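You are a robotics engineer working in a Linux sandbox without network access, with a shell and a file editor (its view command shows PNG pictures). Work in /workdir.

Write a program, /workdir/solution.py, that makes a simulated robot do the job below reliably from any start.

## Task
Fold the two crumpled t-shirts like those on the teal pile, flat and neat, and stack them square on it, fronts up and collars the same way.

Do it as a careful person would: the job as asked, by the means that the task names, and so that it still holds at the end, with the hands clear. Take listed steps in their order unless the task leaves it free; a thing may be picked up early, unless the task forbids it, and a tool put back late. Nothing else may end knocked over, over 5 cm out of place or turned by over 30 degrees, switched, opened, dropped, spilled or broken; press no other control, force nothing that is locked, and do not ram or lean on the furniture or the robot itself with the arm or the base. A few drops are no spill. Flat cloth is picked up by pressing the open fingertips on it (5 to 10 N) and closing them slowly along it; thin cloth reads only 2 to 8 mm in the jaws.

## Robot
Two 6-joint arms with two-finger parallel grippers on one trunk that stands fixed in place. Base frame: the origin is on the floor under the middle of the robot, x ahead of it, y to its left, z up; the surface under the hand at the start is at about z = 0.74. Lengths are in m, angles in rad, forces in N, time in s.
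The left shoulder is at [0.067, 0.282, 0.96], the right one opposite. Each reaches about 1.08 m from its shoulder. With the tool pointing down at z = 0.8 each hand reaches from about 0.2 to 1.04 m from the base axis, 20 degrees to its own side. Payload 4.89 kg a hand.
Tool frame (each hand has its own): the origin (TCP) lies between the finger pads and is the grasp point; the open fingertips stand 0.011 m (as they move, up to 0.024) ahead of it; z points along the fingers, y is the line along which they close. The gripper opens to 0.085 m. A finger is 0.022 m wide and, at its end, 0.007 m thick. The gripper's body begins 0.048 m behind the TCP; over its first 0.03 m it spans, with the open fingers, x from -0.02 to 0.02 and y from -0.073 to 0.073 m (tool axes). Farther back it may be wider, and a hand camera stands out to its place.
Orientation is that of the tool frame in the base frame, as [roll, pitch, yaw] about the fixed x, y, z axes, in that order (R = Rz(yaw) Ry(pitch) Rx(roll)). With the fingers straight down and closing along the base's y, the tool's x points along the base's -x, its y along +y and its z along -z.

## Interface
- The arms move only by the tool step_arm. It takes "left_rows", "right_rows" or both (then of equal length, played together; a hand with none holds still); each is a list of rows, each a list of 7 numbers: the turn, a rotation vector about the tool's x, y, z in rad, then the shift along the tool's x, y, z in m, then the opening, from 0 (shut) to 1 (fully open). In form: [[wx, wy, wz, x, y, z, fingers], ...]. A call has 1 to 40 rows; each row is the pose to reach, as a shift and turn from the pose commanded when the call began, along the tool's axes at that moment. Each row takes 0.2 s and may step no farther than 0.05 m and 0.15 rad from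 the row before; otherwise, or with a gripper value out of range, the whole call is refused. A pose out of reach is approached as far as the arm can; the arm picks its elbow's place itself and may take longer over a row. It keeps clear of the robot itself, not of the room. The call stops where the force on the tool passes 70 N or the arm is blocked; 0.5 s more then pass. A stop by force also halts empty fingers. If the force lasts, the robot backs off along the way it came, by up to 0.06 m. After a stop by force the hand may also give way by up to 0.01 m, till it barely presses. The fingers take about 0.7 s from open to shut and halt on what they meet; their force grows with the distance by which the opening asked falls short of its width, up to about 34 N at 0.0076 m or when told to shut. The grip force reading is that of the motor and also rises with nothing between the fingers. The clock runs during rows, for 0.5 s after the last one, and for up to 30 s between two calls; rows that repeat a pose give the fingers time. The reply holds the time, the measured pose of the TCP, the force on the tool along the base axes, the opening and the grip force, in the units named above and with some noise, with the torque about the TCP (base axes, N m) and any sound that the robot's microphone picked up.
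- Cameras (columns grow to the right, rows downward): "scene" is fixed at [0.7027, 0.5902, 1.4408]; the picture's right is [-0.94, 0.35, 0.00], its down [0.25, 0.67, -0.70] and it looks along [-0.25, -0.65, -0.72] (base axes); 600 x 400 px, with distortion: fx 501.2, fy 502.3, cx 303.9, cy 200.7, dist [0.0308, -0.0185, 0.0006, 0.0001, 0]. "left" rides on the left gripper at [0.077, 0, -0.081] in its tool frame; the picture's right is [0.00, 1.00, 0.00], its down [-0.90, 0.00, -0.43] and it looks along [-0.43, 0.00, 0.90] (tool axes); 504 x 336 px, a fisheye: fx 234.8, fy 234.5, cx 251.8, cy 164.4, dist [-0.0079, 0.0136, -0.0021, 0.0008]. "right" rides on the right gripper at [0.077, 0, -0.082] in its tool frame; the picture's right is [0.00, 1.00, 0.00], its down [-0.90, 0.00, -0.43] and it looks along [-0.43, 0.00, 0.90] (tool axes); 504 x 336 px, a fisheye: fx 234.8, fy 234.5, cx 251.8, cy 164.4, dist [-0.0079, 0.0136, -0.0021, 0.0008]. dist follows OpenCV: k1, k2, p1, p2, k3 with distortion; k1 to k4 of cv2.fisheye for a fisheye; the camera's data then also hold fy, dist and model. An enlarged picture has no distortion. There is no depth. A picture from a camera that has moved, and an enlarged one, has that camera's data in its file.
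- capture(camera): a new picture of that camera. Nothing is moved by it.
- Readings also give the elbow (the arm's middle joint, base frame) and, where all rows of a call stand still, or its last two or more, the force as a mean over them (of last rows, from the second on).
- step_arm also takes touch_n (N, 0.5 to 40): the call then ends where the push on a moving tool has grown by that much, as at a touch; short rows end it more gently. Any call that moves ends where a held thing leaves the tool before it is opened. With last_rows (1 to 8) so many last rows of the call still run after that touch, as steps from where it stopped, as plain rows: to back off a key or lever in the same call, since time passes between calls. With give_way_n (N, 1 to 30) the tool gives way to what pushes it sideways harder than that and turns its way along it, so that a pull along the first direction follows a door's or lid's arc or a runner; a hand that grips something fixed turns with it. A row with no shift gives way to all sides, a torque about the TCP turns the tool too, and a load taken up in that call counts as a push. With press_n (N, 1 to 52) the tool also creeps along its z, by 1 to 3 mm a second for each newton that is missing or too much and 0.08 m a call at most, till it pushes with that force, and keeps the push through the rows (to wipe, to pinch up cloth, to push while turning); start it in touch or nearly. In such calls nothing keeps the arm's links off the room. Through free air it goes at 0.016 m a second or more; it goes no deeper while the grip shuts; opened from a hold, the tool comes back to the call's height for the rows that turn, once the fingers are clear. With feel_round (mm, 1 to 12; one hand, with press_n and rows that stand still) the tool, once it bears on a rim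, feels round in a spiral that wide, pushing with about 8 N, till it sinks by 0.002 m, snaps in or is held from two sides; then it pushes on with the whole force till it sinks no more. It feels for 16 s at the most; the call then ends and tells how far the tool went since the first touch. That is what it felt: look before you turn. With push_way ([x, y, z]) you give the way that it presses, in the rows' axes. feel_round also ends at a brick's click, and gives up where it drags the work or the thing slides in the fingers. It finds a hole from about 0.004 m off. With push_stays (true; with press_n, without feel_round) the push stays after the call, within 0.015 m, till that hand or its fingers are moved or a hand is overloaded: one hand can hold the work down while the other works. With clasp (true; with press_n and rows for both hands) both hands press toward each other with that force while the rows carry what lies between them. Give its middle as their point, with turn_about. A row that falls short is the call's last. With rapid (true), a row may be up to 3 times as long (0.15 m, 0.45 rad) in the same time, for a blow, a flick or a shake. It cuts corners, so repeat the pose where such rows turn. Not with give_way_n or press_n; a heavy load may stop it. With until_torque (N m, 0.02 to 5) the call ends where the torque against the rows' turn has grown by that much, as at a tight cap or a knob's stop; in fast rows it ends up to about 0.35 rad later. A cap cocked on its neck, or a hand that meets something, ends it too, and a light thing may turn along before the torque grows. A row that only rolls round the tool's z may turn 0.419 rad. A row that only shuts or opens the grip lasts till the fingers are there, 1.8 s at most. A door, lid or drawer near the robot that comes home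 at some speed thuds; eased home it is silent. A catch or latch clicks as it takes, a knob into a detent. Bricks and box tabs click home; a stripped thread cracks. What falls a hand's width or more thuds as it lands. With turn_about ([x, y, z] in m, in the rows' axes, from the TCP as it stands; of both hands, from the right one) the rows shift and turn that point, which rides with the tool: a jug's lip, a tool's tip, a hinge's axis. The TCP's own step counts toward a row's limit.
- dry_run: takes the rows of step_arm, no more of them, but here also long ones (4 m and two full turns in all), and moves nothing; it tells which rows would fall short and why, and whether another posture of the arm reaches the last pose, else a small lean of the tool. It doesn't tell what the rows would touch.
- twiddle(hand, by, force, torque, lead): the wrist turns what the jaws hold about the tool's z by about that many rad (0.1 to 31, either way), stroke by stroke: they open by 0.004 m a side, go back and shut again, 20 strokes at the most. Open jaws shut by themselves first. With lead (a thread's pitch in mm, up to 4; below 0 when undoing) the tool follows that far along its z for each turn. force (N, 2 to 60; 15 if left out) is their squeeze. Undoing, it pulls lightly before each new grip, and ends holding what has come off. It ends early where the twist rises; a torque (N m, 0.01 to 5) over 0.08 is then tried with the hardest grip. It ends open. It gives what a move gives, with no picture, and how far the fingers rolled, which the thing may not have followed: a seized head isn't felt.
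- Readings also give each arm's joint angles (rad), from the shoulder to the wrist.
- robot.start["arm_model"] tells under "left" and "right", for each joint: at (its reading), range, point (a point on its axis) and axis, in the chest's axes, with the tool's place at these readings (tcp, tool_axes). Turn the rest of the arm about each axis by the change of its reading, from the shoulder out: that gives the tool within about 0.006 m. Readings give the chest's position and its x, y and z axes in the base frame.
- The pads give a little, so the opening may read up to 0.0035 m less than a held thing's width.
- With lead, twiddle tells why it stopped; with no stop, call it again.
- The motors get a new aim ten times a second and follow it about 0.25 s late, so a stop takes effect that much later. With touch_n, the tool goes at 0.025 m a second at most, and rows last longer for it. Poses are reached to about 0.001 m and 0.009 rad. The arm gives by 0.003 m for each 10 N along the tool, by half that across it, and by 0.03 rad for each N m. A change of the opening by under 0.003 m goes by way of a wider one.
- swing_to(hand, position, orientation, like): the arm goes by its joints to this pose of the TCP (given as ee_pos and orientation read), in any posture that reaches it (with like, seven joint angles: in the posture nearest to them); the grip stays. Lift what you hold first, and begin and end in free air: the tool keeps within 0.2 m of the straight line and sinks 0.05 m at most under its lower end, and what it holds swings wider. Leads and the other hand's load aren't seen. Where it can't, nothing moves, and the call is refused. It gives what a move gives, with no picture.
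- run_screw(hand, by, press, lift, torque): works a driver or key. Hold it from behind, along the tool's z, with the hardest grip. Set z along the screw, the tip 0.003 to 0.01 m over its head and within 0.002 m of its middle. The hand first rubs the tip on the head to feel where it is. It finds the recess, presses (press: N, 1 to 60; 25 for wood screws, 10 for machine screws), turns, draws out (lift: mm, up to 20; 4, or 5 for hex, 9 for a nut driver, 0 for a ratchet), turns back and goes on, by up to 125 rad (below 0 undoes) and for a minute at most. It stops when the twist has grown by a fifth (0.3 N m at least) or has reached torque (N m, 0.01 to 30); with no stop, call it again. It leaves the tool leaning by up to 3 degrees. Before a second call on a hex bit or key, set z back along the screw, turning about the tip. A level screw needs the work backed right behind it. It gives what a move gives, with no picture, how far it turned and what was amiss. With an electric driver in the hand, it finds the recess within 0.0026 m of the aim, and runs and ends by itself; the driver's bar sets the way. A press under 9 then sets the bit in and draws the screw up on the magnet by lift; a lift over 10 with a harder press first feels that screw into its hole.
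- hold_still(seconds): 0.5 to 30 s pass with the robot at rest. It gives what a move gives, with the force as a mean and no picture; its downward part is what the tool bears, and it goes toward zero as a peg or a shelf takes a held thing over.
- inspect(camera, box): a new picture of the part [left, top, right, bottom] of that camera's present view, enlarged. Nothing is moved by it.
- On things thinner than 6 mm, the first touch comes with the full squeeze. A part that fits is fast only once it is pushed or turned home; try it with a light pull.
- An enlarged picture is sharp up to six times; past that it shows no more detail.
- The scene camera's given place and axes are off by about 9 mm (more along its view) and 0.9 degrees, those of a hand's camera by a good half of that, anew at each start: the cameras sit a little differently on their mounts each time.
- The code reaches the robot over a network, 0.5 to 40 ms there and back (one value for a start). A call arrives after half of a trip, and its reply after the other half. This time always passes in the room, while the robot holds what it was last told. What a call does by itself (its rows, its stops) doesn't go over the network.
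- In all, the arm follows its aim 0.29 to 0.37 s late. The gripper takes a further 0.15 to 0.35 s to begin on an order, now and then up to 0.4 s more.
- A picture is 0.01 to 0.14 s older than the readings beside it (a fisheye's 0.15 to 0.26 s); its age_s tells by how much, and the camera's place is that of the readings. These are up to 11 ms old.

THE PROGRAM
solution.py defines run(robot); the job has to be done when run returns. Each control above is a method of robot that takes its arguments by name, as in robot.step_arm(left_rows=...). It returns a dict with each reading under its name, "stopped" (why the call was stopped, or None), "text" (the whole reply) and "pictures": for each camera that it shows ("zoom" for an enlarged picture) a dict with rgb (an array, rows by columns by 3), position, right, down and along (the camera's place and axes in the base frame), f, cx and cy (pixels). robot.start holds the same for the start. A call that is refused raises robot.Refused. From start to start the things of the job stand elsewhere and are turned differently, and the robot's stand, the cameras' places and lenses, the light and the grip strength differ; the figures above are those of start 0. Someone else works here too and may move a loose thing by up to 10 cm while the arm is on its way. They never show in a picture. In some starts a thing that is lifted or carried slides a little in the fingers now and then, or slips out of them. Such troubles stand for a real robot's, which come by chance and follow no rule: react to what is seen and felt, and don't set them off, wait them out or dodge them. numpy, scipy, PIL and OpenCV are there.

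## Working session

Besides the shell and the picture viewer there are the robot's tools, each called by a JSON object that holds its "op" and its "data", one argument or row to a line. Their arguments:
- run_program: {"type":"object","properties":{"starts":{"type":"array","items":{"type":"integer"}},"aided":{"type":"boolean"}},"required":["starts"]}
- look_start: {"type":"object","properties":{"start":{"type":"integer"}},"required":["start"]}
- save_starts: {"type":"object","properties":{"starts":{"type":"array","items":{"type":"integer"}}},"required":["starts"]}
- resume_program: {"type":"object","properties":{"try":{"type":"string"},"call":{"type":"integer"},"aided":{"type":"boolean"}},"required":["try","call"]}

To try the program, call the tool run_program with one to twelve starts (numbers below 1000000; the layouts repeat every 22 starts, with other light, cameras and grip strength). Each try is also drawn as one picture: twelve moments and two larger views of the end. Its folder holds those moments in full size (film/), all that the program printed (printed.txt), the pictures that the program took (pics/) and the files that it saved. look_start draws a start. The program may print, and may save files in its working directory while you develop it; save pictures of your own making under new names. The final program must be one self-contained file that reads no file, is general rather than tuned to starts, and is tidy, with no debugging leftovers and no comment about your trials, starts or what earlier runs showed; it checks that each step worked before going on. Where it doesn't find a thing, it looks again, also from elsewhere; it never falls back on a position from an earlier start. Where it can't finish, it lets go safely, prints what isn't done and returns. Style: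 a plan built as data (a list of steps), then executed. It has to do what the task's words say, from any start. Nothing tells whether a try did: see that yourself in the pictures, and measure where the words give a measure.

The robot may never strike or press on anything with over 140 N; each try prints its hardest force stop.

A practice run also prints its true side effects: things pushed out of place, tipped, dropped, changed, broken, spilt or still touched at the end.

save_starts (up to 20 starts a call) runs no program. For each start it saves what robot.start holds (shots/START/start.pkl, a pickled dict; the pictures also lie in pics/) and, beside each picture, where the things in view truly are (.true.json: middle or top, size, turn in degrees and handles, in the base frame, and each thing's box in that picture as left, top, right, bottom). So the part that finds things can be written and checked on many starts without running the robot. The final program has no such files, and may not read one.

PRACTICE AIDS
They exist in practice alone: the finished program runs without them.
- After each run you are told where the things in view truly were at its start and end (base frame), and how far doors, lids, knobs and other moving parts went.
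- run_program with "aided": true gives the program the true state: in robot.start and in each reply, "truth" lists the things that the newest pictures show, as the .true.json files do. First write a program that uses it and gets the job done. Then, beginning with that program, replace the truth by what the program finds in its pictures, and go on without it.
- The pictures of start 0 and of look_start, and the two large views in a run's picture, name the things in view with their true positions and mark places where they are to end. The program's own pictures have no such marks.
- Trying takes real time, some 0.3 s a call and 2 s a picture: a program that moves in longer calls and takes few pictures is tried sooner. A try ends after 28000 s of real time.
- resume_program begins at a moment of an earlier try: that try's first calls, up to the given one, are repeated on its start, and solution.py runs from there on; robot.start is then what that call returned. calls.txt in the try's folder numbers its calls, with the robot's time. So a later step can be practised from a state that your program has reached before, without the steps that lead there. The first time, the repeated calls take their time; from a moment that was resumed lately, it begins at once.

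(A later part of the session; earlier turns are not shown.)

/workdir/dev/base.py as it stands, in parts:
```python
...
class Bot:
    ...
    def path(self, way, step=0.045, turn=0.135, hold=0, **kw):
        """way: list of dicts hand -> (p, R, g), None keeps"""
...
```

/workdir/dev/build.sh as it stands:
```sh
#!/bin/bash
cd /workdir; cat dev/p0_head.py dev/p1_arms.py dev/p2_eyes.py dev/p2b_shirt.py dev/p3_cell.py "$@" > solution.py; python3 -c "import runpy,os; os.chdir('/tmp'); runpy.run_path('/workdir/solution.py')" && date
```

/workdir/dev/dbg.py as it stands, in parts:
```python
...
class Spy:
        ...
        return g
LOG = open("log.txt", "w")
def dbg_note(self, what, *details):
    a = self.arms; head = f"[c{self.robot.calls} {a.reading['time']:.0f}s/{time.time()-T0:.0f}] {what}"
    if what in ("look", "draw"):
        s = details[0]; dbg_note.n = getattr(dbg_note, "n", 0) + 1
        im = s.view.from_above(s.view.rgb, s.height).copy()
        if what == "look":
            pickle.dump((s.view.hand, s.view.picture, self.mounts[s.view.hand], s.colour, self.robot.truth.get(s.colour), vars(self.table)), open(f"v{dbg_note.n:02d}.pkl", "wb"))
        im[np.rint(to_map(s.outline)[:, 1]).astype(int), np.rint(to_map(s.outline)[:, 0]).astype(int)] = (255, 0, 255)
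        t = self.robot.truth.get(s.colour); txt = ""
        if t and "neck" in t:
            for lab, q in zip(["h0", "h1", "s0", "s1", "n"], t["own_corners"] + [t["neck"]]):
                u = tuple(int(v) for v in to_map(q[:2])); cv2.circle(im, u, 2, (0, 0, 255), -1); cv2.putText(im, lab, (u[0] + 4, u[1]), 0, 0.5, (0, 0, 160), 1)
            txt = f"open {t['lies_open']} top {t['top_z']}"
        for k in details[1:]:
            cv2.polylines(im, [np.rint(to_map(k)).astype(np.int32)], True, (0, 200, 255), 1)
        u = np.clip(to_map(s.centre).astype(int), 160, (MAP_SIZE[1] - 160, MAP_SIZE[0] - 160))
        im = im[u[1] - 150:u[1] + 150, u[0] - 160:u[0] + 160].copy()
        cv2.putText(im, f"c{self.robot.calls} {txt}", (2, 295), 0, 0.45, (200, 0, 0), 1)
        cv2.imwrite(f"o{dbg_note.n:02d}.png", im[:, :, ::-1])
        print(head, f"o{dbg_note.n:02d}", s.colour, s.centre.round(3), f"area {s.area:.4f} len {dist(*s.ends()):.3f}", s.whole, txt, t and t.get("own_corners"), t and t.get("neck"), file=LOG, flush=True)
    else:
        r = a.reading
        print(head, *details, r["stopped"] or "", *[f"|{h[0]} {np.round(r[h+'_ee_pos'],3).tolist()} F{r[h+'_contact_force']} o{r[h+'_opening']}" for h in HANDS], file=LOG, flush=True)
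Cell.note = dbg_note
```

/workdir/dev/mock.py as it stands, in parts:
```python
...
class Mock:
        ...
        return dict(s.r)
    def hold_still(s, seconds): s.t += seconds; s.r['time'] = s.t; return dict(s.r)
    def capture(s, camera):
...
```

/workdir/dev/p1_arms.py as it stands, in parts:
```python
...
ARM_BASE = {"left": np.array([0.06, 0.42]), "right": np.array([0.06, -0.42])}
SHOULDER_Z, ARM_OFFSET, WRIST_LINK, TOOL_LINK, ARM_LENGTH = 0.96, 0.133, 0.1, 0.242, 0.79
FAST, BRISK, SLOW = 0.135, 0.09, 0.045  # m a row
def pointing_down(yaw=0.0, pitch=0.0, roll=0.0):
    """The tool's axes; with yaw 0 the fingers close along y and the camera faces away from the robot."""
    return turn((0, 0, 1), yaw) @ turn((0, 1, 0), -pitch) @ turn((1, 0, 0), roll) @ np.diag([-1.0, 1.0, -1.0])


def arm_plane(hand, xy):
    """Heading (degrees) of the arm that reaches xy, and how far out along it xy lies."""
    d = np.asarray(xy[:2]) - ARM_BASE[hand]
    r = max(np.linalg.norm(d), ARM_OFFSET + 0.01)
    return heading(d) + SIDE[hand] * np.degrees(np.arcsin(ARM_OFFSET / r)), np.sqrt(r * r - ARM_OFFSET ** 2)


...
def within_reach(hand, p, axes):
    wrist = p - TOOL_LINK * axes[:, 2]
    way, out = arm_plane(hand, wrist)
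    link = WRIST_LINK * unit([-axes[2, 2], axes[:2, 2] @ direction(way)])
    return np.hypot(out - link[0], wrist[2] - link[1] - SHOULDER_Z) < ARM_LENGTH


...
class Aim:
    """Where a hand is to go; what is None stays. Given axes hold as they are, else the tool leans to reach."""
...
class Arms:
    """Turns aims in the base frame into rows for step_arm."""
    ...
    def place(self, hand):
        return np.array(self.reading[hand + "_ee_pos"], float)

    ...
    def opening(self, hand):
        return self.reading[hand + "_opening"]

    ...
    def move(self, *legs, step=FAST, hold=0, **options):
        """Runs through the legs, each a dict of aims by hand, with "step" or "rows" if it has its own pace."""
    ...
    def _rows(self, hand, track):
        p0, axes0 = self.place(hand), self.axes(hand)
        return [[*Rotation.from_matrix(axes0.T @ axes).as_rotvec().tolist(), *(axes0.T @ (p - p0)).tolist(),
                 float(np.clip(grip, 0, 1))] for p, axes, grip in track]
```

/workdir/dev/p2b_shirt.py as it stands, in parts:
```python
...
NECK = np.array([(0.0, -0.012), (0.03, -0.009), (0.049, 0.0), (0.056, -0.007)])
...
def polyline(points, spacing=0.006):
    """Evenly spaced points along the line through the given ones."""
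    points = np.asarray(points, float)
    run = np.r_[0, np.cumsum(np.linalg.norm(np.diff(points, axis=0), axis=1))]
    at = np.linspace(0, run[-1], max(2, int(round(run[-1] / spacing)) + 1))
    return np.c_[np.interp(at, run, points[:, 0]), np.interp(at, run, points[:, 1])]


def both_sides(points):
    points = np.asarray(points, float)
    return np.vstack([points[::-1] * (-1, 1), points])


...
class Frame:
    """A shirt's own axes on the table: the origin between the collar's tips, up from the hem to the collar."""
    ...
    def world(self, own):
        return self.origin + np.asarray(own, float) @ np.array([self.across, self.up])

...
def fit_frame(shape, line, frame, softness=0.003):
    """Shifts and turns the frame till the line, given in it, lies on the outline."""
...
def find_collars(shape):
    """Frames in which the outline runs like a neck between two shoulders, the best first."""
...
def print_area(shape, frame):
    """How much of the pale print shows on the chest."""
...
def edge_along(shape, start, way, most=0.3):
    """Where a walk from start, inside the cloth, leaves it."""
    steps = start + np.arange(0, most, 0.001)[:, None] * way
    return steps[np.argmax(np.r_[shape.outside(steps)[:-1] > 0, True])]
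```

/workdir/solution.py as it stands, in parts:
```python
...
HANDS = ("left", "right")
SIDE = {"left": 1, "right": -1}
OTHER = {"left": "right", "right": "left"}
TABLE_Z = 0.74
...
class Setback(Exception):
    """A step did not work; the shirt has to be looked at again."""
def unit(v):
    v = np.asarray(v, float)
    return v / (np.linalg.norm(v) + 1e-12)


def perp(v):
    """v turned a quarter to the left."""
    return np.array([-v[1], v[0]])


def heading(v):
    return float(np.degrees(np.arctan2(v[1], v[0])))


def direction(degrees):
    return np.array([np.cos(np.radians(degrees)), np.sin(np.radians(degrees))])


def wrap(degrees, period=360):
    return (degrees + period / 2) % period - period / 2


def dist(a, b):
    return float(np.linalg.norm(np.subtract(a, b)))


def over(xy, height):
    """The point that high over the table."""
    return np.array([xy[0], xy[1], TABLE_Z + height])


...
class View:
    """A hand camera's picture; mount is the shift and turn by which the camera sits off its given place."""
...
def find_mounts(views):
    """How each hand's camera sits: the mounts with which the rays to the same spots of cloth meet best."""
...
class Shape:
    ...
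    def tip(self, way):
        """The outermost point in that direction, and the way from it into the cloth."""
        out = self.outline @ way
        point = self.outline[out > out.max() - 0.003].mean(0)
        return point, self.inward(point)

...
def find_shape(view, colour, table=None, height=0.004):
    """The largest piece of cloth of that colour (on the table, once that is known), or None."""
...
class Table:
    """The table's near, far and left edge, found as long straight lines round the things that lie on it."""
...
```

View /workdir/m.png

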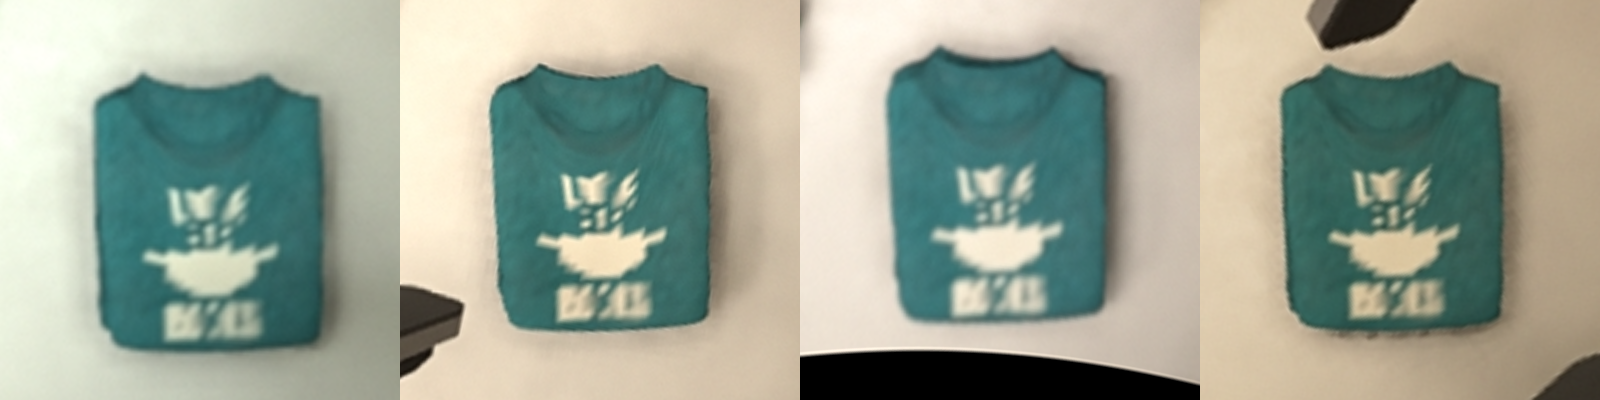

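```bash
cd /workdir; python3 - <<'E'
import re
p='dev/p1_arms.py'; s=open(p).read()
s=s.replace('SHOULDER_Z, ARM_OFFSET, WRIST_LINK, TOOL_LINK, ARM_LENGTH = 0.96, 0.133, 0.1, 0.242, 0.79',
 'TIP = 0.024  # places of a hand are those of its shut fingertips, this far ahead of the TCP\nSHOULDER_Z, ARM_OFFSET, WRIST_LINK, TOOL_LINK, ARM_LENGTH = 0.96, 0.133, 0.1, 0.242 + TIP, 0.795')
s=s.replace('return np.array(self.reading[hand + "_ee_pos"], float)','return self.reading[hand + "_ee_pos"] + TIP * self.axes(hand)[:, 2]')
s=s.replace('''        p0, axes0 = self.place(hand), self.axes(hand)
        return [[*Rotation.from_matrix(axes0.T @ axes).as_rotvec().tolist(), *(axes0.T @ (p - p0)).tolist(),
                 float(np.clip(grip, 0, 1))] for p, axes, grip in track]''',
'''        tcp, axes0 = self.reading[hand + "_ee_pos"], self.axes(hand)
        return [[*Rotation.from_matrix(axes0.T @ axes).as_rotvec().tolist(),
                 *(axes0.T @ (p - TIP * axes[:, 2] - tcp)).tolist(), float(np.clip(grip, 0, 1))]
                for p, axes, grip in track]''')
# yaw and roll have to advance leg by leg
open(p,'w').write(s)
E
cat > dev/p3_cell.py <<'E'
# ---------------------------------------------------------------- looking, pinching, laying down

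CAMERA_IN_TOOL, CAMERA_TILT = np.array([0.077, 0.0, -0.081 - TIP]), 25.5
SURVEY_POSES = [((0.55, 0.30, 1.2), (0, -8, 0)), ((0.62, 0.22, 1.03), (-80, -20, 0)), ((0.46, 0.25, 0.98), (0, 20, 0)),
                ((0.62, 0.33, 1.1), (60, -30, 0)), ((0.59, 0.32, 1.08), (0, -20, -30))]  # the left hand's; mirrored
HELD = 0.0015  # the jaws read more than this with cloth in them
JAWS = 0.085


class Pinch:
    """A place to pinch: the fingers close along `across` from that width, while the hand shifts by sweep."""

    def __init__(self, xy, across, width=0.042, height=0.0, force=7, sweep=(0, 0), roll=0.0):
        self.xy, self.across, self.width = np.asarray(xy, float), unit(across), width
        self.height, self.force, self.sweep, self.roll = height, force, np.asarray(sweep, float), roll


def corner_pinch(point, inward, inset=0.02, **more):
    """Gathers a ridge that runs into the corner."""
    return Pinch(point + inset * inward, perp(inward), **more)


def edge_pinch(point, inward, depth=0.026, gap=0.008, **more):
    """One finger stays on the cloth, that far from its edge; the other sweeps the edge up to it."""
    width = depth + gap
    return Pinch(point + (depth - width / 2) * inward, inward, width, sweep=width / 2 * inward, **more)


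def by_side(a, b):
    return dict(zip(HANDS, sorted((a, b), key=lambda p: -p.xy[1])))


class Cell:
    """The robot at the table: what it knows of it, and the moves that all steps share."""

    def __init__(self, robot):
        self.robot, self.arms = robot, Arms(robot)
        self.mounts = {h: np.zeros(6) for h in HANDS}
        self.table = self.pile = self.middle = None
        self.places = {}

    def note(self, what, *details):
        pass

    def capture(self, hand):
        return View(hand, self.robot.capture(camera=hand)["pictures"][hand], self.mounts[hand])

    def survey(self):
        views = [View(h, self.robot.start["pictures"][h]) for h in HANDS]
        for (x, y, z), (yaw, pitch, roll) in SURVEY_POSES:
            self.arms.move({h: Aim((x, SIDE[h] * y, z), SIDE[h] * yaw, 1.0,
                                   pointing_down(SIDE[h] * yaw, pitch, SIDE[h] * roll)) for h in HANDS}, hold=2)
            views += [self.capture(h) for h in HANDS]
        self.mounts = find_mounts(views)
        views = [View(v.hand, v.picture, self.mounts[v.hand]) for v in views[2:]]
        for colour in ("teal", "green", "orange"):
            shapes = [s for s in (find_shape(v, colour, None, 0.03) for v in views[:6]) if s]
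            self.places[colour] = max(shapes, key=lambda s: (s.whole, -dist(s.centre, s.view.origin[:2]))).centre
        self.table = Table(views, list(self.places.values()))
        pile_y = self.places["teal"][1]
        self.middle = np.array([self.table.near + 0.28, np.clip(0.0, pile_y + 0.43, self.table.left - 0.58)])
        self.note("survey", self.places, vars(self.table), self.middle)

    def resting(self, hand):
        y = self.middle[1] + SIDE[hand] * 0.42
        return Aim((0.45, max(y, self.places["teal"][1]), 1.1), 0, roll=0)

    def viewpoint(self, hand, xy, height):
        """From that high, as nearly straight above xy as the hand reaches."""
        for back in np.arange(0.0, 0.6, 0.03):
            origin = over(xy - back * unit(xy - ARM_BASE[hand]), height)
            pitch = np.degrees(np.arctan2(xy[0] - origin[0], height)) + 13 - CAMERA_TILT
            axes = pointing_down(0, pitch)
            if within_reach(hand, origin - axes @ CAMERA_IN_TOOL, axes):
                break
        return Aim(origin - axes @ CAMERA_IN_TOOL, 0, 1.0, axes, 0)

    def look(self, colour, height=0.56, level=0.004, hand=None):
        """The outline of that shirt; looks again, also from elsewhere, till all of it is in view."""
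        spots = [self.places[colour]] + [self.middle + [0.08, y] for y in (0.0, 0.4, -0.4)]
        shape = None
        for attempt in range(6):
            xy = shape.centre if shape else spots[attempt % len(spots)]
            eye = hand if hand and not attempt else min(HANDS, key=lambda h: dist(xy, ARM_BASE[h]))
            self.arms.move({eye: self.viewpoint(eye, xy, height + 0.03 * min(attempt, 3)),
                            OTHER[eye]: self.resting(OTHER[eye])}, hold=2)
            shape = find_shape(self.capture(eye), colour, self.table, level)
            if shape and (shape.whole or attempt >= 2):
                self.places[colour] = shape.centre
                self.note("look", shape)
                return shape
        raise Setback(f"the {colour} shirt is not to be seen")

    def yaw_for(self, hand, pinch, wish=None):
        """Of the two turns of the hand that close along the pinch's line, the one nearer to wish."""
        wish = arm_plane(hand, pinch.xy)[0] if wish is None else wish
        return wish + wrap(heading(pinch.across) - 90 - wish, 180)

    def trailing(self, hand, way, degrees, yaw=None):
        """The roll with which the fingertips trail behind a hand that goes that way."""
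        return -degrees * float(way @ direction((self.arms.yaw[hand] if yaw is None else yaw) + 90))

    def pinch(self, pinches, wishes=None):
        """Presses the open fingertips on the cloth and closes them along it."""
        arms = self.arms
        yaws = {h: self.yaw_for(h, p, (wishes or {}).get(h)) for h, p in pinches.items()}
        rolls = {h: self.trailing(h, p.across, p.roll, yaws[h]) for h, p in pinches.items()}
        idle = {h: self.resting(h) for h in HANDS if h not in pinches}
        arms.move({**idle, **{h: Aim(over(p.xy, p.height + 0.11), yaws[h], p.width / JAWS, roll=rolls[h])
                              for h, p in pinches.items()}},
                  {"step": 0.06, **{h: Aim(over(p.xy, p.height + 0.015)) for h, p in pinches.items()}},
                  {h: Aim(over(p.xy, p.height + 0.004)) for h, p in pinches.items()}, hold=1)
        self.note("over", {h: (p.xy.round(3), round(yaws[h])) for h, p in pinches.items()})
        arms.move({"rows": 3, **{h: Aim(over(p.xy, p.height + 0.002)) for h, p in pinches.items()}},
                  {"rows": 5, **{h: Aim(over(p.xy + p.sweep, p.height + 0.005), grip=0.0) for h, p in pinches.items()}},
                  step=SLOW, hold=2, press_n=max(p.force for p in pinches.values()))
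        self.note("pinched")
        self.check_held(pinches)

    def check_held(self, hands):
        empty = [h for h in hands if self.arms.opening(h) < HELD]
        if empty:
            raise Setback(f"no cloth in the {' and '.join(empty)} hand")

    def carry(self, *legs, **options):
        """A move with cloth in the hands that it names."""
        self.arms.move(*legs, **options)
        self.note("carried")
        self.check_held([h for h in HANDS if any(h in leg for leg in legs)])

    def let_go(self, hands, width=0.042, away=(0, 0)):
        """Opens the hands, slides them off the cloth and lifts them."""
        arms = self.arms
        off = {h: arms.place(h) + (*away, 0.003) for h in hands}
        arms.move({"rows": 3, **{h: Aim(arms.place(h) + (0, 0, 0.003), grip=width / JAWS) for h in hands}},
                  {"rows": 1, **{h: Aim() for h in hands}},
                  {"step": 0.02, **{h: Aim(off[h] + (0, 0, 0.004)) for h in hands}},
                  {"step": BRISK, **{h: Aim(off[h] + (0, 0, 0.1)) for h in hands}})

    def grab_heap(self, hand, shape, height=0.035):
        yaw = arm_plane(hand, shape.centre)[0]
        self.arms.move({hand: Aim(over(shape.centre, 0.17), yaw, 0.5, roll=0), OTHER[hand]: self.resting(OTHER[hand])},
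                       {"step": SLOW, hand: Aim(over(shape.centre, height))}, {hand: Aim(grip=0.0)})
        self.note("grabbed")
        self.check_held([hand])

    def lay_line(self, hand, colour):
        """Lets the shirt hang from one hand and draws it out along the table."""
        start, end = self.middle - SIDE[hand] * 0.2 * Y, self.middle + SIDE[hand] * 0.23 * Y
        here = self.arms.place(hand)
        self.carry({hand: Aim(over((here[:2] + start) / 2, 0.38))},
                   {hand: Aim(over(start - SIDE[hand] * 0.05 * Y, 0.55), arm_plane(hand, self.middle)[0])},
                   {"rows": 2, hand: Aim()}, {"step": BRISK, hand: Aim(over(start, 0.44))},
                   {"step": BRISK, hand: Aim(over(end - SIDE[hand] * 0.05 * Y, 0.045))},
                   {"step": SLOW, hand: Aim(over(end, 0.016))}, step=0.12)
        self.let_go([hand])
        self.places[colour] = self.middle

    def pair(self, centre, across, width, height, yaws=None, rolls=None):
        """Aims for both hands, width apart; across leads from the right hand to the left."""
        return {h: Aim(over(centre + SIDE[h] * width / 2 * across, height), yaws and yaws[h], roll=rolls and rolls[h])
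                for h in HANDS}

    def stretch(self, most, pull=3.0):
        """Draws the hands apart till the cloth between them is taut; gives their distance."""
        arms = self.arms
        left, right = arms.place("left"), arms.place("right")
        spare = max(most - dist(left, right), 0.004) / 2
        self.carry({h: Aim(arms.place(h) + SIDE[h] * spare * unit(left - right)) for h in HANDS},
                   step=SLOW, touch_n=pull)
        return dist(arms.place("left"), arms.place("right"))

    def spread(self, colour, pinches, most, drop=0.4, way=-X, span=(-0.22, 0.21), tilt=0):
        """Lifts the shirt by two places, pulls it taut and lays it down, drawing it that way."""
        arms = self.arms
        ends = {h: p.xy + p.sweep for h, p in pinches.items()}
        line, width = unit(ends["left"] - ends["right"]), dist(*ends.values())
        swing = wrap(90 - heading(line))
        self.pinch(pinches, {h: -SIDE[h] * 40 - swing / 2 for h in HANDS})
        yaws = {h: arms.yaw[h] + swing for h in HANDS}
        start, end = (self.middle + s * way for s in span)
        self.carry(self.pair(sum(ends.values()) / 2, line, width - 0.01, 0.18),
                   self.pair(self.middle, Y, width - 0.01, drop + 0.06, yaws), step=0.11)
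        width = self.stretch(most) - 0.004
        self.note("width", round(width, 3))
        rolls = {h: self.trailing(h, way, tilt) for h in HANDS}
        self.carry(self.pair(start, Y, width, drop + 0.02), {"rows": 2, "left": Aim()},
                   {"step": 0.07, **self.pair(end - 0.04 * way, Y, width, 0.036, rolls=rolls)},
                   {"step": SLOW, **self.pair(end, Y, width, 0.01)}, step=BRISK)
        self.note("laid")
        self.let_go(HANDS, *((0.03, 0.035 * way) if tilt else ()))
        self.places[colour] = self.middle
        return width

    def fold(self, pinches, point, way, wishes, level=0.01, rise=0.75, tilt=30):
        """Carries the pinched places to their mirror images in the line through point, across way."""
        self.pinch(pinches, wishes)
        ends = {h: p.xy + p.sweep for h, p in pinches.items()}
        radii = {h: (point - xy) @ way for h, xy in ends.items()}
        rolls = {h: self.trailing(h, way, tilt) for h in pinches}
        shares = np.linspace(0, 1, 3 + int(np.pi * max(radii.values()) / 0.04))[1:]
        self.carry(*[{h: Aim(over(ends[h] + r * (1 - np.cos(np.pi * s)) * way,
                                  rise * r * np.sin(np.pi * s) + level * s + 0.004 * (1 - s)),
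                             roll=rolls[h] * max(0, 2 * s - 1)) for h, r in radii.items()} for s in shares], step=SLOW)
        self.note("laid")
        self.let_go(list(pinches), 0.03, 0.035 * way)


E
cat > dev/e5.py <<'E'
FOLD_AT = 0.092
def fit_body(s, f, left, right):
    line = np.vstack([polyline(both_sides(NECK)), polyline([(left, -0.26), (left, -0.39)]), polyline([(-right, -0.26), (-right, -0.39)])])
    return fit_frame(s, line, f)

def measure(c, s, f):
    e = lambda p, w: f.own(edge_along(s, f.world(p), w[0] * f.across + w[1] * f.up)).round(3).tolist()
    c.note("measure", f.origin.round(3), round(heading(f.up), 1), round(f.misfit, 4),
           "hem", [e((u, -0.3), (0, -1))[1] for u in (-0.13, -0.07, 0, 0.07, 0.13)],
           "sides", [[e((0, v), (k, 0))[0] for v in (-0.06, -0.125, -0.2, -0.26, -0.33, -0.4)] for k in (1, -1)],
           "top", [e((u, -0.1), (0, 1))[1] for u in (-0.13, -0.08, -0.049, 0, 0.049, 0.08, 0.13)])

def find_collar_state(c, colour):
    hand = "left"
    s = c.look(colour, level=0.02)
    far = s.outline[np.argmax(np.linalg.norm(s.outline - s.centre, axis=1))]
    c.pinch({hand: corner_pinch(*s.tip(unit(far - s.centre)))})
    c.lay_line(hand, colour); last, short = "line", 0
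    for i in range(9):
        s = c.look(colour)
        collars = find_collars(s)
        c.note("collars", [round(f.misfit, 4) for f in collars[:3]])
        if collars and collars[0].misfit < 0.0047 and s.area > 0.06:
            return s, collars[0]
        try:
            if last == "spread" and s.area > 0.07:
                low = s.tip(X); ends = [s.tip(unit([-0.5, k])) for k in (1, -1)]
                far = max(ends, key=lambda e: dist(e[0], low[0]))
                c.spread(colour, by_side(corner_pinch(*low), corner_pinch(*far)), 0.56, 0.40)
            elif last == "line" and i and dist(*s.ends()) > 0.42:
                c.spread(colour, by_side(corner_pinch(*s.tip(Y)), corner_pinch(*s.tip(-Y))), 0.56, 0.36); last = "spread"
            else:
                short += 1
                way = -Y if short % 3 else max((X, -X), key=lambda w: (s.tip(w)[0] - s.centre) @ w)
                c.pinch({hand: corner_pinch(*s.tip(way))}); c.lay_line(hand, colour); last = "line"
        except Setback as why:
            c.note("setback", why); c.let_go(HANDS)
    raise Setback("no collar")

def shoulder_hold(c, colour, s, f, V):
    face_up = print_area(s, f) > 0.0004
    ps = [edge_pinch(edge_along(s, f.world((k * V["u"], -0.09)), f.up), -f.up, V["depth"]) for k in (1, -1)]
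    ps = by_side(*ps)
    line = unit(ps["left"].xy - ps["right"].xy)
    collar_far = -perp(line) @ f.up > 0
    way = -X if collar_far == face_up else X
    c.note("shoulders", "print", round(print_area(s, f), 5), "far", collar_far, way)
    c.spread(colour, ps, 2 * V["u"] + 0.03, 0.40, way, (-0.2, 0.19), 30)
    return Frame(c.middle + 0.25 * way, way)

def side_fold(c, s, f, k, V):
    out = k * f.across
    cuff = s.outline[np.argmax(np.where(f.own(s.outline)[:, 1] > -0.19, s.outline @ out, -9))]
    side = f.own(edge_along(s, f.world((0, -0.38)), out))[0]
    hem = f.own(edge_along(s, f.world((k * 0.12, -0.3)), -f.up))[1]
    ps = [edge_pinch(cuff - 0.008 * f.up, -out, V["depth"] + 0.006), edge_pinch(f.world((side, hem + 0.022)), -out, V["depth"])]
    near, far = sorted(ps, key=lambda p: p.xy[0])
    own = "left" if out[1] > 0 else "right"
    c.fold({own: far, OTHER[own]: near}, f.world((k * (FOLD_AT - 0.002), 0)), -out, {h: 0 for h in HANDS}, 0.012, V["rise"])

def half_fold(c, s, f, V):
    hem = f.own(edge_along(s, f.world((0, -0.3)), -f.up))[1]
    ps = by_side(*[edge_pinch(edge_along(s, f.world((k * 0.072, -0.09)), f.up), -f.up, V["depth"] + 0.004, height=0.004) for k in (1, -1)])
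    at = (hem + V["over"]) / 2
    c.fold(ps, f.world((0, at)), -f.up, {h: -SIDE[h] * 90 for h in HANDS}, 0.022, 0.7)
    return Frame(f.world((0, 2 * at)), -f.up)

PACKAGE = polyline([(0.092, -0.2), (0.092, -0.035), *both_sides(NECK)[::-1], (-0.092, -0.035), (-0.092, -0.2), (-0.07, -0.222), (0.07, -0.222)])

def transport(c, colour, s, f, pile, top, V):
    arms = c.arms; h = "right"
    p = edge_pinch(edge_along(s, f.world((0, -0.09)), f.up), -f.up, V["grasp"], 0.012, height=0.008, force=V["force"], roll=V["roll"])
    swing = wrap(heading(pile.up) - heading(f.up))
    if abs(swing) > 150: swing = swing % 360
    c.pinch({h: p}, {h: 45 - swing / 2})
    held = f.own(p.xy + p.sweep); drop = 0.222 + held[1]
    end, foot = pile.world(held), pile.world((held[0], -0.222))
    yaw = arms.yaw[h] + swing
    c.carry({h: Aim(over(f.world((held[0], held[1] - 0.25 * drop)), 0.6 * drop), roll=0)}, {h: Aim(over(f.world((held[0], -0.2)), drop + 0.03))},
            {h: Aim(over(f.world((held[0], -0.2)), drop + top + 0.05))},
            {"step": 0.07, h: Aim(over(foot + 0.01 * pile.up, drop + top + 0.04), yaw)}, {"rows": 2, h: Aim()}, step=SLOW)
    c.robot.capture(camera="scene"); c.capture("left")
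    roll = c.trailing(h, pile.up, 30)
    c.carry({h: Aim(over(foot + 0.01 * pile.up, drop + top))},
            *[{h: Aim(over(foot + drop * np.sin(t) ** 1.3 * pile.up, top + 0.016 * np.sin(t) + drop * np.cos(t) ** 1.3), roll=roll * np.sin(t))} for t in np.radians(np.linspace(15, 89.99, 8))], step=SLOW)
    c.note("laid")
    c.let_go([h], 0.04, 0.04 * pile.up)
    c.places[colour] = pile.world((0, -0.11))

def look_pile(c):
    s = c.look("teal", 0.42, 0.036, "right")
    pile = min((fit_frame(s, PACKAGE, Frame(s.centre + 0.11 * direction(a), direction(a))) for a in range(0, 360, 45)), key=lambda f: f.misfit)
    c.note("draw", s, pile.world(PACKAGE)); c.note("pile", pile.origin.round(3), heading(pile.up), pile.misfit)
    return pile

def run(robot):
    c = Cell(Spy(robot)); arms = c.arms
    key = int(round(robot.start["left_ee_pos"][0] * 1e4))
    V = dict(BASE, **VARIANT.get(min(VARIANT, key=lambda k: abs(k - key))))
    colour = V["colour"]
    c.survey(); c.note("variant", V)
    other = "green" if colour == "orange" else "orange"
    h = "left" if other == "orange" else "right"
    park = np.array([c.table.near + 0.3, c.table.left - 0.14]) if h == "left" else c.places["teal"] + [0.33, -0.1]
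    s = c.look(other, level=0.03)
    c.grab_heap(h, s, 0.025)
    c.carry({h: Aim(over(s.centre, 0.28))}, {h: Aim(over(park, 0.28))}, {h: Aim(over(park, 0.06))}, step=0.11)
    c.let_go([h], 0.07)
    s, f = find_collar_state(c, colour)
    f = shoulder_hold(c, colour, s, f, V)
    s = c.look(colour); f = fit_body(s, (find_collars(s) + [f])[0], 0.16, 0.16); measure(c, s, f)
    side_fold(c, s, f, 1, V)
    s = c.look(colour); f = fit_body(s, f, FOLD_AT, 0.16); measure(c, s, f)
    side_fold(c, s, f, -1, V)
    s = c.look(colour); f = fit_body(s, f, FOLD_AT, FOLD_AT); measure(c, s, f)
    f = half_fold(c, s, f, V)
    pile = look_pile(c)
    s = c.look(colour, 0.42, 0.014, "right"); f = fit_frame(s, PACKAGE, f)
    transport(c, colour, s, f, pile, 0.042, V)
    s = c.look(colour, 0.42, 0.056, "right")
BASE = dict(colour="green", u=0.115, depth=0.024, rise=0.8, over=0.0, grasp=0.035, force=8, roll=0)
VARIANT = {5401: dict(colour="orange"), 5513: dict(colour="orange", u=0.135, grasp=0.045, force=12), 5985: dict(u=0.095, depth=0.02, over=-0.02),
           5004: dict(u=0.135, depth=0.03, grasp=0.05, over=-0.01), 5887: dict(u=0.115, rise=1.0, grasp=0.025, over=-0.02), 5296: dict(colour="orange", u=0.15, grasp=0.04, roll=-15)}
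E
python3 - <<'E'
p='/workdir/dev/dbg.py'; s=open(p).read()
s=s.replace('''    else:
        r = a.reading
''','''    else:
        r = a.reading
        if what in CLOSE:
            for h in HANDS:
                if a.place(h)[2] < 0.86:
                    dbg_note.k = getattr(dbg_note, "k", 0) + 1
                    im = self.robot.capture(camera=h)["pictures"][h]["rgb"][70:336, 92:412].copy()
                    cv2.putText(im, f"c{self.robot.calls} {what} {h}", (2, 260), 0, 0.5, (255, 0, 0), 1)
                    cv2.imwrite(f"k{dbg_note.k:02d}.png", im[:, :, ::-1])
''').replace('LOG = open','CLOSE = ("pinched", "laid")\nLOG = open').replace('''r["stopped"] or ""''','''(r["stopped"] or "")[:70]''').replace("np.round(r[h+'_ee_pos'],3).tolist()","np.round(a.place(h)-(0,0,TABLE_Z),3).tolist()")
s=s.replace('''        if what == "look":
            pickle''','''        if what == "look":
            pickle.dump({k: v for k, v in vars(self).items() if k in ("mounts", "middle", "places")} | {"table": vars(self.table), "yaw": a.yaw, "roll": a.roll}, open(f"c{dbg_note.n:02d}.pkl", "wb"))
            pickle''')
open(p,'w').write(s)
E
dev/build.sh dev/dbg.py dev/e5.py; sed -i 's/if collars and collars\[0\].misfit < 0.0047 and s.area > 0.06:/if i == 3:/' solution.py; python3 dev/mock.py 0; cut -c1-200 /tmp/mock/log.txt | tail -50; dev/build.sh dev/dbg.py dev/e5.py
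```

```text
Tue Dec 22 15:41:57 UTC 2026
[c15 8s/8] survey {'teal': array([ 0.47654888, -0.33786501]), 'green': array([ 0.68195354, -0.05895002]), 'orange': array([0.71518858, 0.2269463 ])} {'near': 0.28800000000000003, 'far': 0.984, 'left':
[c15 8s/8] variant {'colour': 'orange', 'u': 0.115, 'depth': 0.024, 'rise': 0.8, 'over': 0.0, 'grasp': 0.035, 'force': 8, 'roll': 0}  |l [0.59, 0.32, 0.34] F[-0.1, 0.0, 0.0] o0.085 |r [0.59, -0.32, 0.
[c17 9s/8] look o01 green [ 0.685 -0.052] area 0.0225 len 0.192 True  None None
[c18 12s/8] grabbed  |l [0.45, 0.512, 0.36] F[-0.1, 0.0, 0.0] o0.085 |r [0.685, -0.052, 0.025] F[0.2, 0.0, -0.9] o0.004
[c19 14s/8] carried  |l [0.45, 0.512, 0.36] F[-0.1, 0.0, 0.0] o0.085 |r [0.807, -0.438, 0.06] F[0.2, 0.0, -0.9] o0.004
[c22 17s/9] look o02 orange [0.718 0.241] area 0.0348 len 0.257 True  None None
[c23 20s/9] over {'left': (array([0.764, 0.352]), 72)}  |l [0.764, 0.352, 0.004] F[-0.1, 0.0, 0.0] o0.042 |r [0.45, -0.328, 0.36] F[0.2, 0.0, -0.9] o0.07
[c24 22s/9] pinched  |l [0.764, 0.352, 0.005] F[-0.1, 0.0, 0.0] o0.004 |r [0.45, -0.328, 0.36] F[0.2, 0.0, -0.9] o0.07
[c26 27s/9] carried  |l [0.568, 0.322, 0.016] F[-0.1, 0.0, 0.0] o0.004 |r [0.45, -0.328, 0.36] F[0.2, 0.0, -0.9] o0.07
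[c31 32s/9] look o03 orange [0.719 0.241] area 0.0368 len 0.266 True  None None
[c31 32s/9] collars [np.float64(0.0094), np.float64(0.0102), np.float64(0.0136)]  |l [0.703, 0.263, 0.48] F[-0.1, 0.0, 0.0] o0.085 |r [0.45, -0.328, 0.36] F[0.2, 0.0, -0.9] o0.07
[c32 34s/9] over {'left': (array([0.742, 0.137]), -85)}  |l [0.742, 0.137, 0.004] F[-0.1, 0.0, 0.0] o0.042 |r [0.45, -0.328, 0.36] F[0.2, 0.0, -0.9] o0.07
[c33 36s/9] pinched  |l [0.742, 0.137, 0.005] F[-0.1, 0.0, 0.0] o0.004 |r [0.45, -0.328, 0.36] F[0.2, 0.0, -0.9] o0.07
[c35 41s/9] carried  |l [0.568, 0.322, 0.016] F[-0.1, 0.0, 0.0] o0.004 |r [0.45, -0.328, 0.36] F[0.2, 0.0, -0.9] o0.07
[c40 46s/9] look o04 orange [0.719 0.241] area 0.0368 len 0.265 True  None None
[c40 46s/10] collars [np.float64(0.0093), np.float64(0.0104), np.float64(0.0137)]  |l [0.703, 0.263, 0.48] F[-0.1, 0.0, 0.0] o0.085 |r [0.45, -0.328, 0.36] F[0.2, 0.0, -0.9] o0.07
[c41 48s/10] over {'left': (array([0.742, 0.137]), -85)}  |l [0.742, 0.137, 0.004] F[-0.1, 0.0, 0.0] o0.042 |r [0.45, -0.328, 0.36] F[0.2, 0.0, -0.9] o0.07
[c42 50s/10] pinched  |l [0.742, 0.137, 0.005] F[-0.1, 0.0, 0.0] o0.004 |r [0.45, -0.328, 0.36] F[0.2, 0.0, -0.9] o0.07
[c44 55s/10] carried  |l [0.568, 0.322, 0.016] F[-0.1, 0.0, 0.0] o0.004 |r [0.45, -0.328, 0.36] F[0.2, 0.0, -0.9] o0.07
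[c49 60s/10] look o05 orange [0.719 0.241] area 0.0368 len 0.265 True  None None
[c49 60s/10] collars [np.float64(0.0093), np.float64(0.0104), np.float64(0.0137)]  |l [0.703, 0.263, 0.48] F[-0.1, 0.0, 0.0] o0.085 |r [0.45, -0.328, 0.36] F[0.2, 0.0, -0.9] o0.07
[c50 62s/10] over {'left': (array([0.629, 0.246]), -5)}  |l [0.629, 0.246, 0.004] F[-0.1, 0.0, 0.0] o0.042 |r [0.45, -0.328, 0.36] F[0.2, 0.0, -0.9] o0.07
[c51 64s/10] pinched  |l [0.629, 0.246, 0.005] F[-0.1, 0.0, 0.0] o0.004 |r [0.45, -0.328, 0.36] F[0.2, 0.0, -0.9] o0.07
[c53 68s/10] carried  |l [0.568, 0.322, 0.016] F[-0.1, 0.0, 0.0] o0.004 |r [0.45, -0.328, 0.36] F[0.2, 0.0, -0.9] o0.07
[c58 73s/10] look o06 orange [0.719 0.241] area 0.0368 len 0.265 True  None None
[c58 73s/10] collars [np.float64(0.0093), np.float64(0.0104), np.float64(0.0137)]  |l [0.703, 0.263, 0.48] F[-0.1, 0.0, 0.0] o0.085 |r [0.45, -0.328, 0.36] F[0.2, 0.0, -0.9] o0.07
[c58 73s/10] shoulders print 0.0 far False [-1. -0.]  |l [0.703, 0.263, 0.48] F[-0.1, 0.0, 0.0] o0.085 |r [0.45, -0.328, 0.36] F[0.2, 0.0, -0.9] o0.07
[c59 76s/11] over {'left': (array([0.814, 0.329]), -138), 'right': (array([0.618, 0.203]), 42)}  |l [0.814, 0.329, 0.004] F[-0.1, 0.0, 0.0] o0.032 |r [0.618, 0.203, 0.004] F[0.2, 0.0, -0.9] o0.032
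[c60 78s/11] pinched  |l [0.825, 0.317, 0.005] F[-0.1, 0.0, 0.0] o0.004 |r [0.629, 0.191, 0.005] F[0.2, 0.0, -0.9] o0.004
[c63 80s/11] carried  |l [0.568, 0.204, 0.46] F[-0.1, 0.0, 0.0] o0.004 |r [0.568, -0.019, 0.46] F[0.2, 0.0, -0.9] o0.004
[c64 81s/11] carried  |l [0.568, 0.222, 0.46] F[-0.1, 0.0, 0.0] o0.004 |r [0.568, -0.038, 0.46] F[0.2, 0.0, -0.9] o0.004
[c64 81s/11] width 0.256  |l [0.568, 0.222, 0.46] F[-0.1, 0.0, 0.0] o0.004 |r [0.568, -0.038, 0.46] F[0.2, 0.0, -0.9] o0.004
[c65 84s/11] carried  |l [0.378, 0.22, 0.01] F[-0.1, 0.0, 0.0] o0.004 |r [0.378, -0.036, 0.01] F[0.2, 0.0, -0.9] o0.004
[c65 84s/11] laid  |l [0.378, 0.22, 0.01] F[-0.1, 0.0, 0.0] o0.004 |r [0.378, -0.036, 0.01] F[0.2, 0.0, -0.9] o0.004
[c72 89s/11] look o07 orange [0.719 0.241] area 0.0368 len 0.265 True  None None
[c72 89s/11] measure [0.818 0.444] 61.8 0.0769 hem [-0.3, -0.323, -0.32, -0.306, -0.3] sides [[0.0, 0.051, 0.076, 0.099, -0.0, -0.0], [0.0, -0.048, -0.078, -0.117, -0.0, -0.0]] top [-0.1, -0.1, -0.1, 
[c73 92s/11] over {'left': (array([0.694, 0.195]), 62), 'right': (array([0.672, 0.298]), 62)}  |l [0.694, 0.195, 0.004] F[-0.1, 0.0, 0.0] o0.032 |r [0.672, 0.298, 0.004] F[0.2, 0.0, -0.9] o0.038
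[c74 94s/11] pinched  |l [0.708, 0.187, 0.005] F[-0.1, 0.0, 0.0] o0.004 |r [0.689, 0.289, 0.005] F[0.2, 0.0, -0.9] o0.004
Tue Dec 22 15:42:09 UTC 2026Traceback (most recent call last):
  File "/workdir/dev/mock.py", line 53, in <module>
    m = Mock(int(sys.argv[1])); runpy.run_path('/workdir/solution.py')['run'](m); print('mock time', round(m.t))
                                ~~~~~~~~~~~~~~~~~~~~~~~~~~~~~~~~~~~~~~~~~~~~~^^^
  File "/workdir/solution.py", line 858, in run
    side_fold(c, s, f, 1, V)
    ~~~~~~~~~^^^^^^^^^^^^^^^
  File "/workdir/solution.py", line 805, in side_fold
    c.fold({own: far, OTHER[own]: near}, f.world((k * (FOLD_AT - 0.002), 0)), -out, {h: 0 for h in HANDS}, 0.012, V["rise"])
    ~~~~~~^^^^^^^^^^^^^^^^^^^^^^^^^^^^^^^^^^^^^^^^^^^^^^^^^^^^^^^^^^^^^^^^^^^^^^^^^^^^^^^^^^^^^^^^^^^^^^^^^^^^^^^^^^^^^^^^^^
  File "/workdir/solution.py", line 694, in fold
    self.carry(*[{h: Aim(over(ends[h] + r * (1 - np.cos(np.pi * s)) * way,
    ~~~~~~~~~~^^^^^^^^^^^^^^^^^^^^^^^^^^^^^^^^^^^^^^^^^^^^^^^^^^^^^^^^^^^^
                              rise * r * np.sin(np.pi * s) + level * s + 0.004 * (1 - s)),
                              ^^^^^^^^^^^^^^^^^^^^^^^^^^^^^^^^^^^^^^^^^^^^^^^^^^^^^^^^^^^^
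                         roll=rolls[h] * max(0, 2 * s - 1)) for h, r in radii.items()} for s in shares], step=SLOW)
                         ^^^^^^^^^^^^^^^^^^^^^^^^^^^^^^^^^^^^^^^^^^^^^^^^^^^^^^^^^^^^^^^^^^^^^^^^^^^^^^^^^^^^^^^^^^
  File "/workdir/solution.py", line 619, in carry
    self.arms.move(*legs, **options)
    ~~~~~~~~~~~~~~^^^^^^^^^^^^^^^^^^
  File "/workdir/solution.py", line 144, in move
    for first in range(0, len(tracks[hands[0]]), 40):
                                     ~~~~~^^^
IndexError: list index out of range
```

```bash
cd /workdir; python3 - <<'E'
p='dev/mock.py'; s=open(p).read()
s=s.replace("    def hold_still(","""    def paint(s, outline, colour):
        im = s.tex; f = im.astype(float) + 1
        im[(f[..., 2] < 0.7 * np.maximum(f[..., 0], f[..., 1]))] = (215, 210, 205)
        o = np.asarray(outline); px = np.c_[(s.B[3] - o[:, 1]) / 0.002, (s.B[1] - o[:, 0]) / 0.002]
        cv2.fillPoly(im, [np.rint(px * 16).astype(np.int32)], (200, 110, 40) if colour == 'orange' else (80, 130, 50), shift=4)
    def hold_still(""")
open(p,'w').write(s)
E
cat > /tmp/h.py <<'E'
import sys,os,glob; sys.path.insert(0,'/workdir/dev')
from mock import Mock
os.chdir('/tmp/mock'); [os.remove(f) for f in glob.glob('*')]
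exec(open('/workdir/solution.py').read())
m=Mock(int(sys.argv[1])); col='orange' if sys.argv[1]=='0' else 'green'
half=np.array([*NECK,SHOULDER,CUFF_TOP,CUFF_LOW,ARMPIT,HEM_CORNER]); fold=np.array([*NECK,(0.092,-0.027),(0.092,-0.43)])
def ol(l,r): return np.vstack([(r*(-1,1))[::-1],l])
def find_collar_state(c,colour):
    f=Frame(c.middle+[0.1,0.1],direction(float(sys.argv[2]))); m.paint(f.world(ol(half,half)),col); c.places[colour]=c.middle; s=c.look(colour); return s,find_collars(s)[0]
def wrapf(fn,after):
    def g(*a):
        r=fn(*a); after(r,*a); return r
    return g
shoulder_hold=wrapf(shoulder_hold,lambda r,*a:m.paint(r.world(ol(half,half)),col))
side_fold=wrapf(side_fold,lambda r,c,s,f,k,V:m.paint(f.world(ol(fold,half if k==1 else fold)),col))
half_fold=wrapf(half_fold,lambda r,*a:m.paint(r.world(PACKAGE),col))
run(m)
E
python3 /tmp/h.py 0 20 2>&1 | tail -5; cut -c1-250 /tmp/mock/log.txt | tail -32;  python3 /tmp/h.py 18 170 2>&1 | tail -5; cut -c1-200 /tmp/mock/log.txt | grep -E "over|laid|pile"
```

```text
[c30 26s/10] carried  |l [0.568, 0.222, 0.46] F[-0.1, 0.0, 0.0] o0.004 |r [0.568, -0.038, 0.46] F[0.2, 0.0, -0.9] o0.004
[c30 26s/10] width 0.256  |l [0.568, 0.222, 0.46] F[-0.1, 0.0, 0.0] o0.004 |r [0.568, -0.038, 0.46] F[0.2, 0.0, -0.9] o0.004
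[c31 29s/10] carried  |l [0.758, 0.22, 0.01] F[-0.1, 0.0, 0.0] o0.004 |r [0.758, -0.036, 0.01] F[0.2, 0.0, -0.9] o0.004
[c31 29s/10] laid  |l [0.758, 0.22, 0.01] F[-0.1, 0.0, 0.0] o0.004 |r [0.758, -0.036, 0.01] F[0.2, 0.0, -0.9] o0.004
[c36 33s/10] look o03 orange [0.595 0.089] area 0.1424 len 0.499 True  None None
[c36 33s/10] measure [0.815 0.087] -0.5 0.0009 hem [-0.432, -0.432, -0.431, -0.431, -0.43] sides [[0.151, 0.237, 0.161, 0.16, 0.162, 0.161], [-0.151, -0.237, -0.162, -0.161, -0.161, -0.162]] top [-0.045, -0.02, -0.001, -0.01, 0.0, -0.02, -0.045]  |l 
[c37 35s/10] over {'left': (array([0.682, 0.315]), -1), 'right': (array([0.407, 0.244]), -1)}  |l [0.682, 0.315, 0.004] F[-0.1, 0.0, 0.0] o0.038 |r [0.407, 0.244, 0.004] F[0.2, 0.0, -0.9] o0.032
[c38 38s/10] pinched  |l [0.682, 0.296, 0.005] F[-0.1, 0.0, 0.0] o0.004 |r [0.407, 0.228, 0.005] F[0.2, 0.0, -0.9] o0.004
[c41 40s/10] carried  |l [0.68, 0.06, 0.012] F[-0.1, 0.0, 0.0] o0.004 |r [0.406, 0.133, 0.012] F[0.2, 0.0, -0.9] o0.004
[c41 40s/10] laid  |l [0.68, 0.06, 0.012] F[-0.1, 0.0, 0.0] o0.004 |r [0.406, 0.133, 0.012] F[0.2, 0.0, -0.9] o0.004
[c46 44s/10] look o04 orange [0.592 0.045] area 0.1107 len 0.476 True  None None
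[c46 44s/10] measure [0.813 0.081] -1.1 0.0013 hem [-0.432, -0.433, -0.431, -0.432, -0.3] sides [[0.093, 0.094, 0.092, 0.095, 0.094, 0.093], [-0.154, -0.239, -0.161, -0.162, -0.161, -0.163]] top [-0.043, -0.018, -0.001, -0.012, -0.001, -0.019, -0.1] 
[c47 46s/10] over {'right': (array([ 0.674, -0.143]), -1), 'left': (array([ 0.401, -0.065]), -1)}  |l [0.401, -0.065, 0.004] F[-0.1, 0.0, 0.0] o0.032 |r [0.674, -0.143, 0.004] F[0.2, 0.0, -0.9] o0.038
[c48 49s/10] pinched  |l [0.401, -0.049, 0.005] F[-0.1, 0.0, 0.0] o0.004 |r [0.675, -0.124, 0.005] F[0.2, 0.0, -0.9] o0.004
[c51 51s/10] carried  |l [0.403, 0.047, 0.012] F[-0.1, 0.0, 0.0] o0.004 |r [0.679, 0.112, 0.012] F[0.2, 0.0, -0.9] o0.004
[c51 51s/10] laid  |l [0.403, 0.047, 0.012] F[-0.1, 0.0, 0.0] o0.004 |r [0.679, 0.112, 0.012] F[0.2, 0.0, -0.9] o0.004
[c56 55s/11] look o05 orange [0.59  0.083] area 0.0777 len 0.451 True  None None
[c56 55s/11] measure [0.811 0.076] -1.6 0.0008 hem [-0.3, -0.431, -0.431, -0.433, -0.3] sides [[0.093, 0.094, 0.094, 0.092, 0.094, 0.094], [-0.094, -0.093, -0.091, -0.093, -0.093, -0.093]] top [-0.1, -0.02, -0.001, -0.011, -0.001, -0.02, -0.1]  |l [0
[c57 58s/11] over {'left': (array([0.789, 0.149]), -92), 'right': (array([0.783, 0.005]), 88)}  |l [0.789, 0.149, 0.008] F[-0.1, 0.0, 0.0] o0.036000000000000004 |r [0.783, 0.005, 0.008] F[0.2, 0.0, -0.9] o0.036000000000000004
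[c58 60s/11] pinched  |l [0.771, 0.149, 0.009] F[-0.1, 0.0, 0.0] o0.004 |r [0.765, 0.006, 0.009] F[0.2, 0.0, -0.9] o0.004
[c61 64s/11] carried  |l [0.424, 0.159, 0.022] F[-0.1, 0.0, 0.0] o0.004 |r [0.422, 0.015, 0.022] F[0.2, 0.0, -0.9] o0.004
[c61 64s/11] laid  |l [0.424, 0.159, 0.022] F[-0.1, 0.0, 0.0] o0.004 |r [0.422, 0.015, 0.022] F[0.2, 0.0, -0.9] o0.004
[c66 68s/11] look o06 teal [ 0.489 -0.341] area 0.0238 len 0.240 True  None None
[c66 68s/11] draw o07 teal [ 0.489 -0.341] area 0.0238 len 0.240 True  None None
[c66 68s/11] pile [ 0.588 -0.34 ] -0.1850505557125689 0.010951600666211989  |l [0.45, 0.512, 0.36] F[-0.1, 0.0, 0.0] o0.03 |r [0.529, -0.338, 0.301] F[0.2, 0.0, -0.9] o0.085
[c68 69s/11] look o08 orange [0.508 0.093] area 0.0350 len 0.238 True  None None
[c69 71s/11] over {'right': (array([0.42 , 0.095]), -92)}  |l [0.45, 0.512, 0.36] F[-0.1, 0.0, 0.0] o0.03 |r [0.42, 0.095, 0.012] F[0.2, 0.0, -0.9] o0.047
[c70 74s/11] pinched  |l [0.45, 0.512, 0.36] F[-0.1, 0.0, 0.0] o0.03 |r [0.443, 0.095, 0.013] F[0.2, 0.0, -0.9] o0.004
[c72 81s/11] carried  |l [0.45, 0.512, 0.36] F[-0.1, 0.0, 0.0] o0.03 |r [0.376, -0.339, 0.253] F[0.2, 0.0, -0.9] o0.004
[c75 83s/11] carried  |l [0.45, 0.512, 0.36] F[-0.1, 0.0, 0.0] o0.03 |r [0.537, -0.34, 0.058] F[0.2, 0.0, -0.9] o0.004
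[c75 83s/11] laid  |l [0.45, 0.512, 0.36] F[-0.1, 0.0, 0.0] o0.03 |r [0.537, -0.34, 0.058] F[0.2, 0.0, -0.9] o0.004
[c79 87s/11] look o09 orange [0.501 0.033] area 0.0286 len 0.217 True  None None
  File "<string>", line 709, in g
  File "/workdir/dev/mock.py", line 27, in step_arm
    assert np.linalg.norm(np.diff(R[:, 3:6], axis=0), axis=1).max() <= 0.05 * k + 1e-9, 'shift'
           ^^^^^^^^^^^^^^^^^^^^^^^^^^^^^^^^^^^^^^^^^^^^^^^^^^^^^^^^^^^^^^^^^^^^^^^^^^^
AssertionError: shift
[c15 8s/8] variant {'colour': 'green', 'u': 0.115, 'depth': 0.024, 'rise': 1.0, 'over': -0.02, 'grasp': 0.025, 'force': 8, 'roll': 0}  |l [0.59, 0.32, 0.34] F[0.0, 0.1, 0.8] o0.085 |r [0.59, -0.32, 0.
[c25 21s/9] over {'left': (array([0.931, 0.299]), -100), 'right': (array([0.891, 0.073]), 80)}  |l [0.931, 0.299, 0.004] F[0.0, 0.1, 0.8] o0.032 |r [0.891, 0.073, 0.004] F[-0.3, 1.0, 0.2] o0.032
[c31 29s/9] laid  |l [0.574, 0.221, 0.01] F[0.0, 0.1, 0.8] o0.004 |r [0.574, -0.035, 0.01] F[-0.3, 1.0, 0.2] o0.004
[c37 36s/9] over {'right': (array([ 0.922, -0.055]), 0), 'left': (array([ 0.652, -0.127]), 0)}  |l [0.652, -0.127, 0.004] F[0.0, 0.1, 0.8] o0.038 |r [0.922, -0.055, 0.004] F[-0.3, 1.0, 0.2] o0.032
[c41 40s/9] laid  |l [0.652, 0.118, 0.012] F[0.0, 0.1, 0.8] o0.004 |r [0.921, 0.049, 0.012] F[-0.3, 1.0, 0.2] o0.004
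[c47 47s/9] over {'left': (array([0.923, 0.247]), 0), 'right': (array([0.654, 0.317]), 0)}  |l [0.923, 0.247, 0.004] F[0.0, 0.1, 0.8] o0.032 |r [0.654, 0.317, 0.004] F[-0.3, 1.0, 0.2] o0.038
[c51 52s/9] laid  |l [0.924, 0.143, 0.012] F[0.0, 0.1, 0.8] o0.004 |r [0.655, 0.073, 0.012] F[-0.3, 1.0, 0.2] o0.004
[c57 58s/10] over {'left': (array([0.554, 0.169]), -90), 'right': (array([0.553, 0.025]), 90)}  |l [0.554, 0.169, 0.008] F[0.0, 0.1, 0.8] o0.036000000000000004 |r [0.553, 0.025, 0.008] F[-0.3, 1.0, 0.
[c61 64s/10] laid  |l [0.924, 0.173, 0.022] F[0.0, 0.1, 0.8] o0.004 |r [0.927, 0.029, 0.022] F[-0.3, 1.0, 0.2] o0.004
[c66 68s/10] pile [ 0.792 -0.334] 1.6193916934798231 0.010164085217750777  |l [0.45, 0.513, 0.36] F[0.0, 0.1, 0.8] o0.03 |r [0.728, -0.337, 0.301] F[-0.3, 1.0, 0.2] o0.085
[c71 74s/10] over {'right': (array([0.945, 0.103]), 90)}  |l [0.45, 0.513, 0.36] F[0.0, 0.1, 0.8] o0.085 |r [0.945, 0.103, 0.012] F[-0.3, 1.0, 0.2] o0.037000000000000005
```

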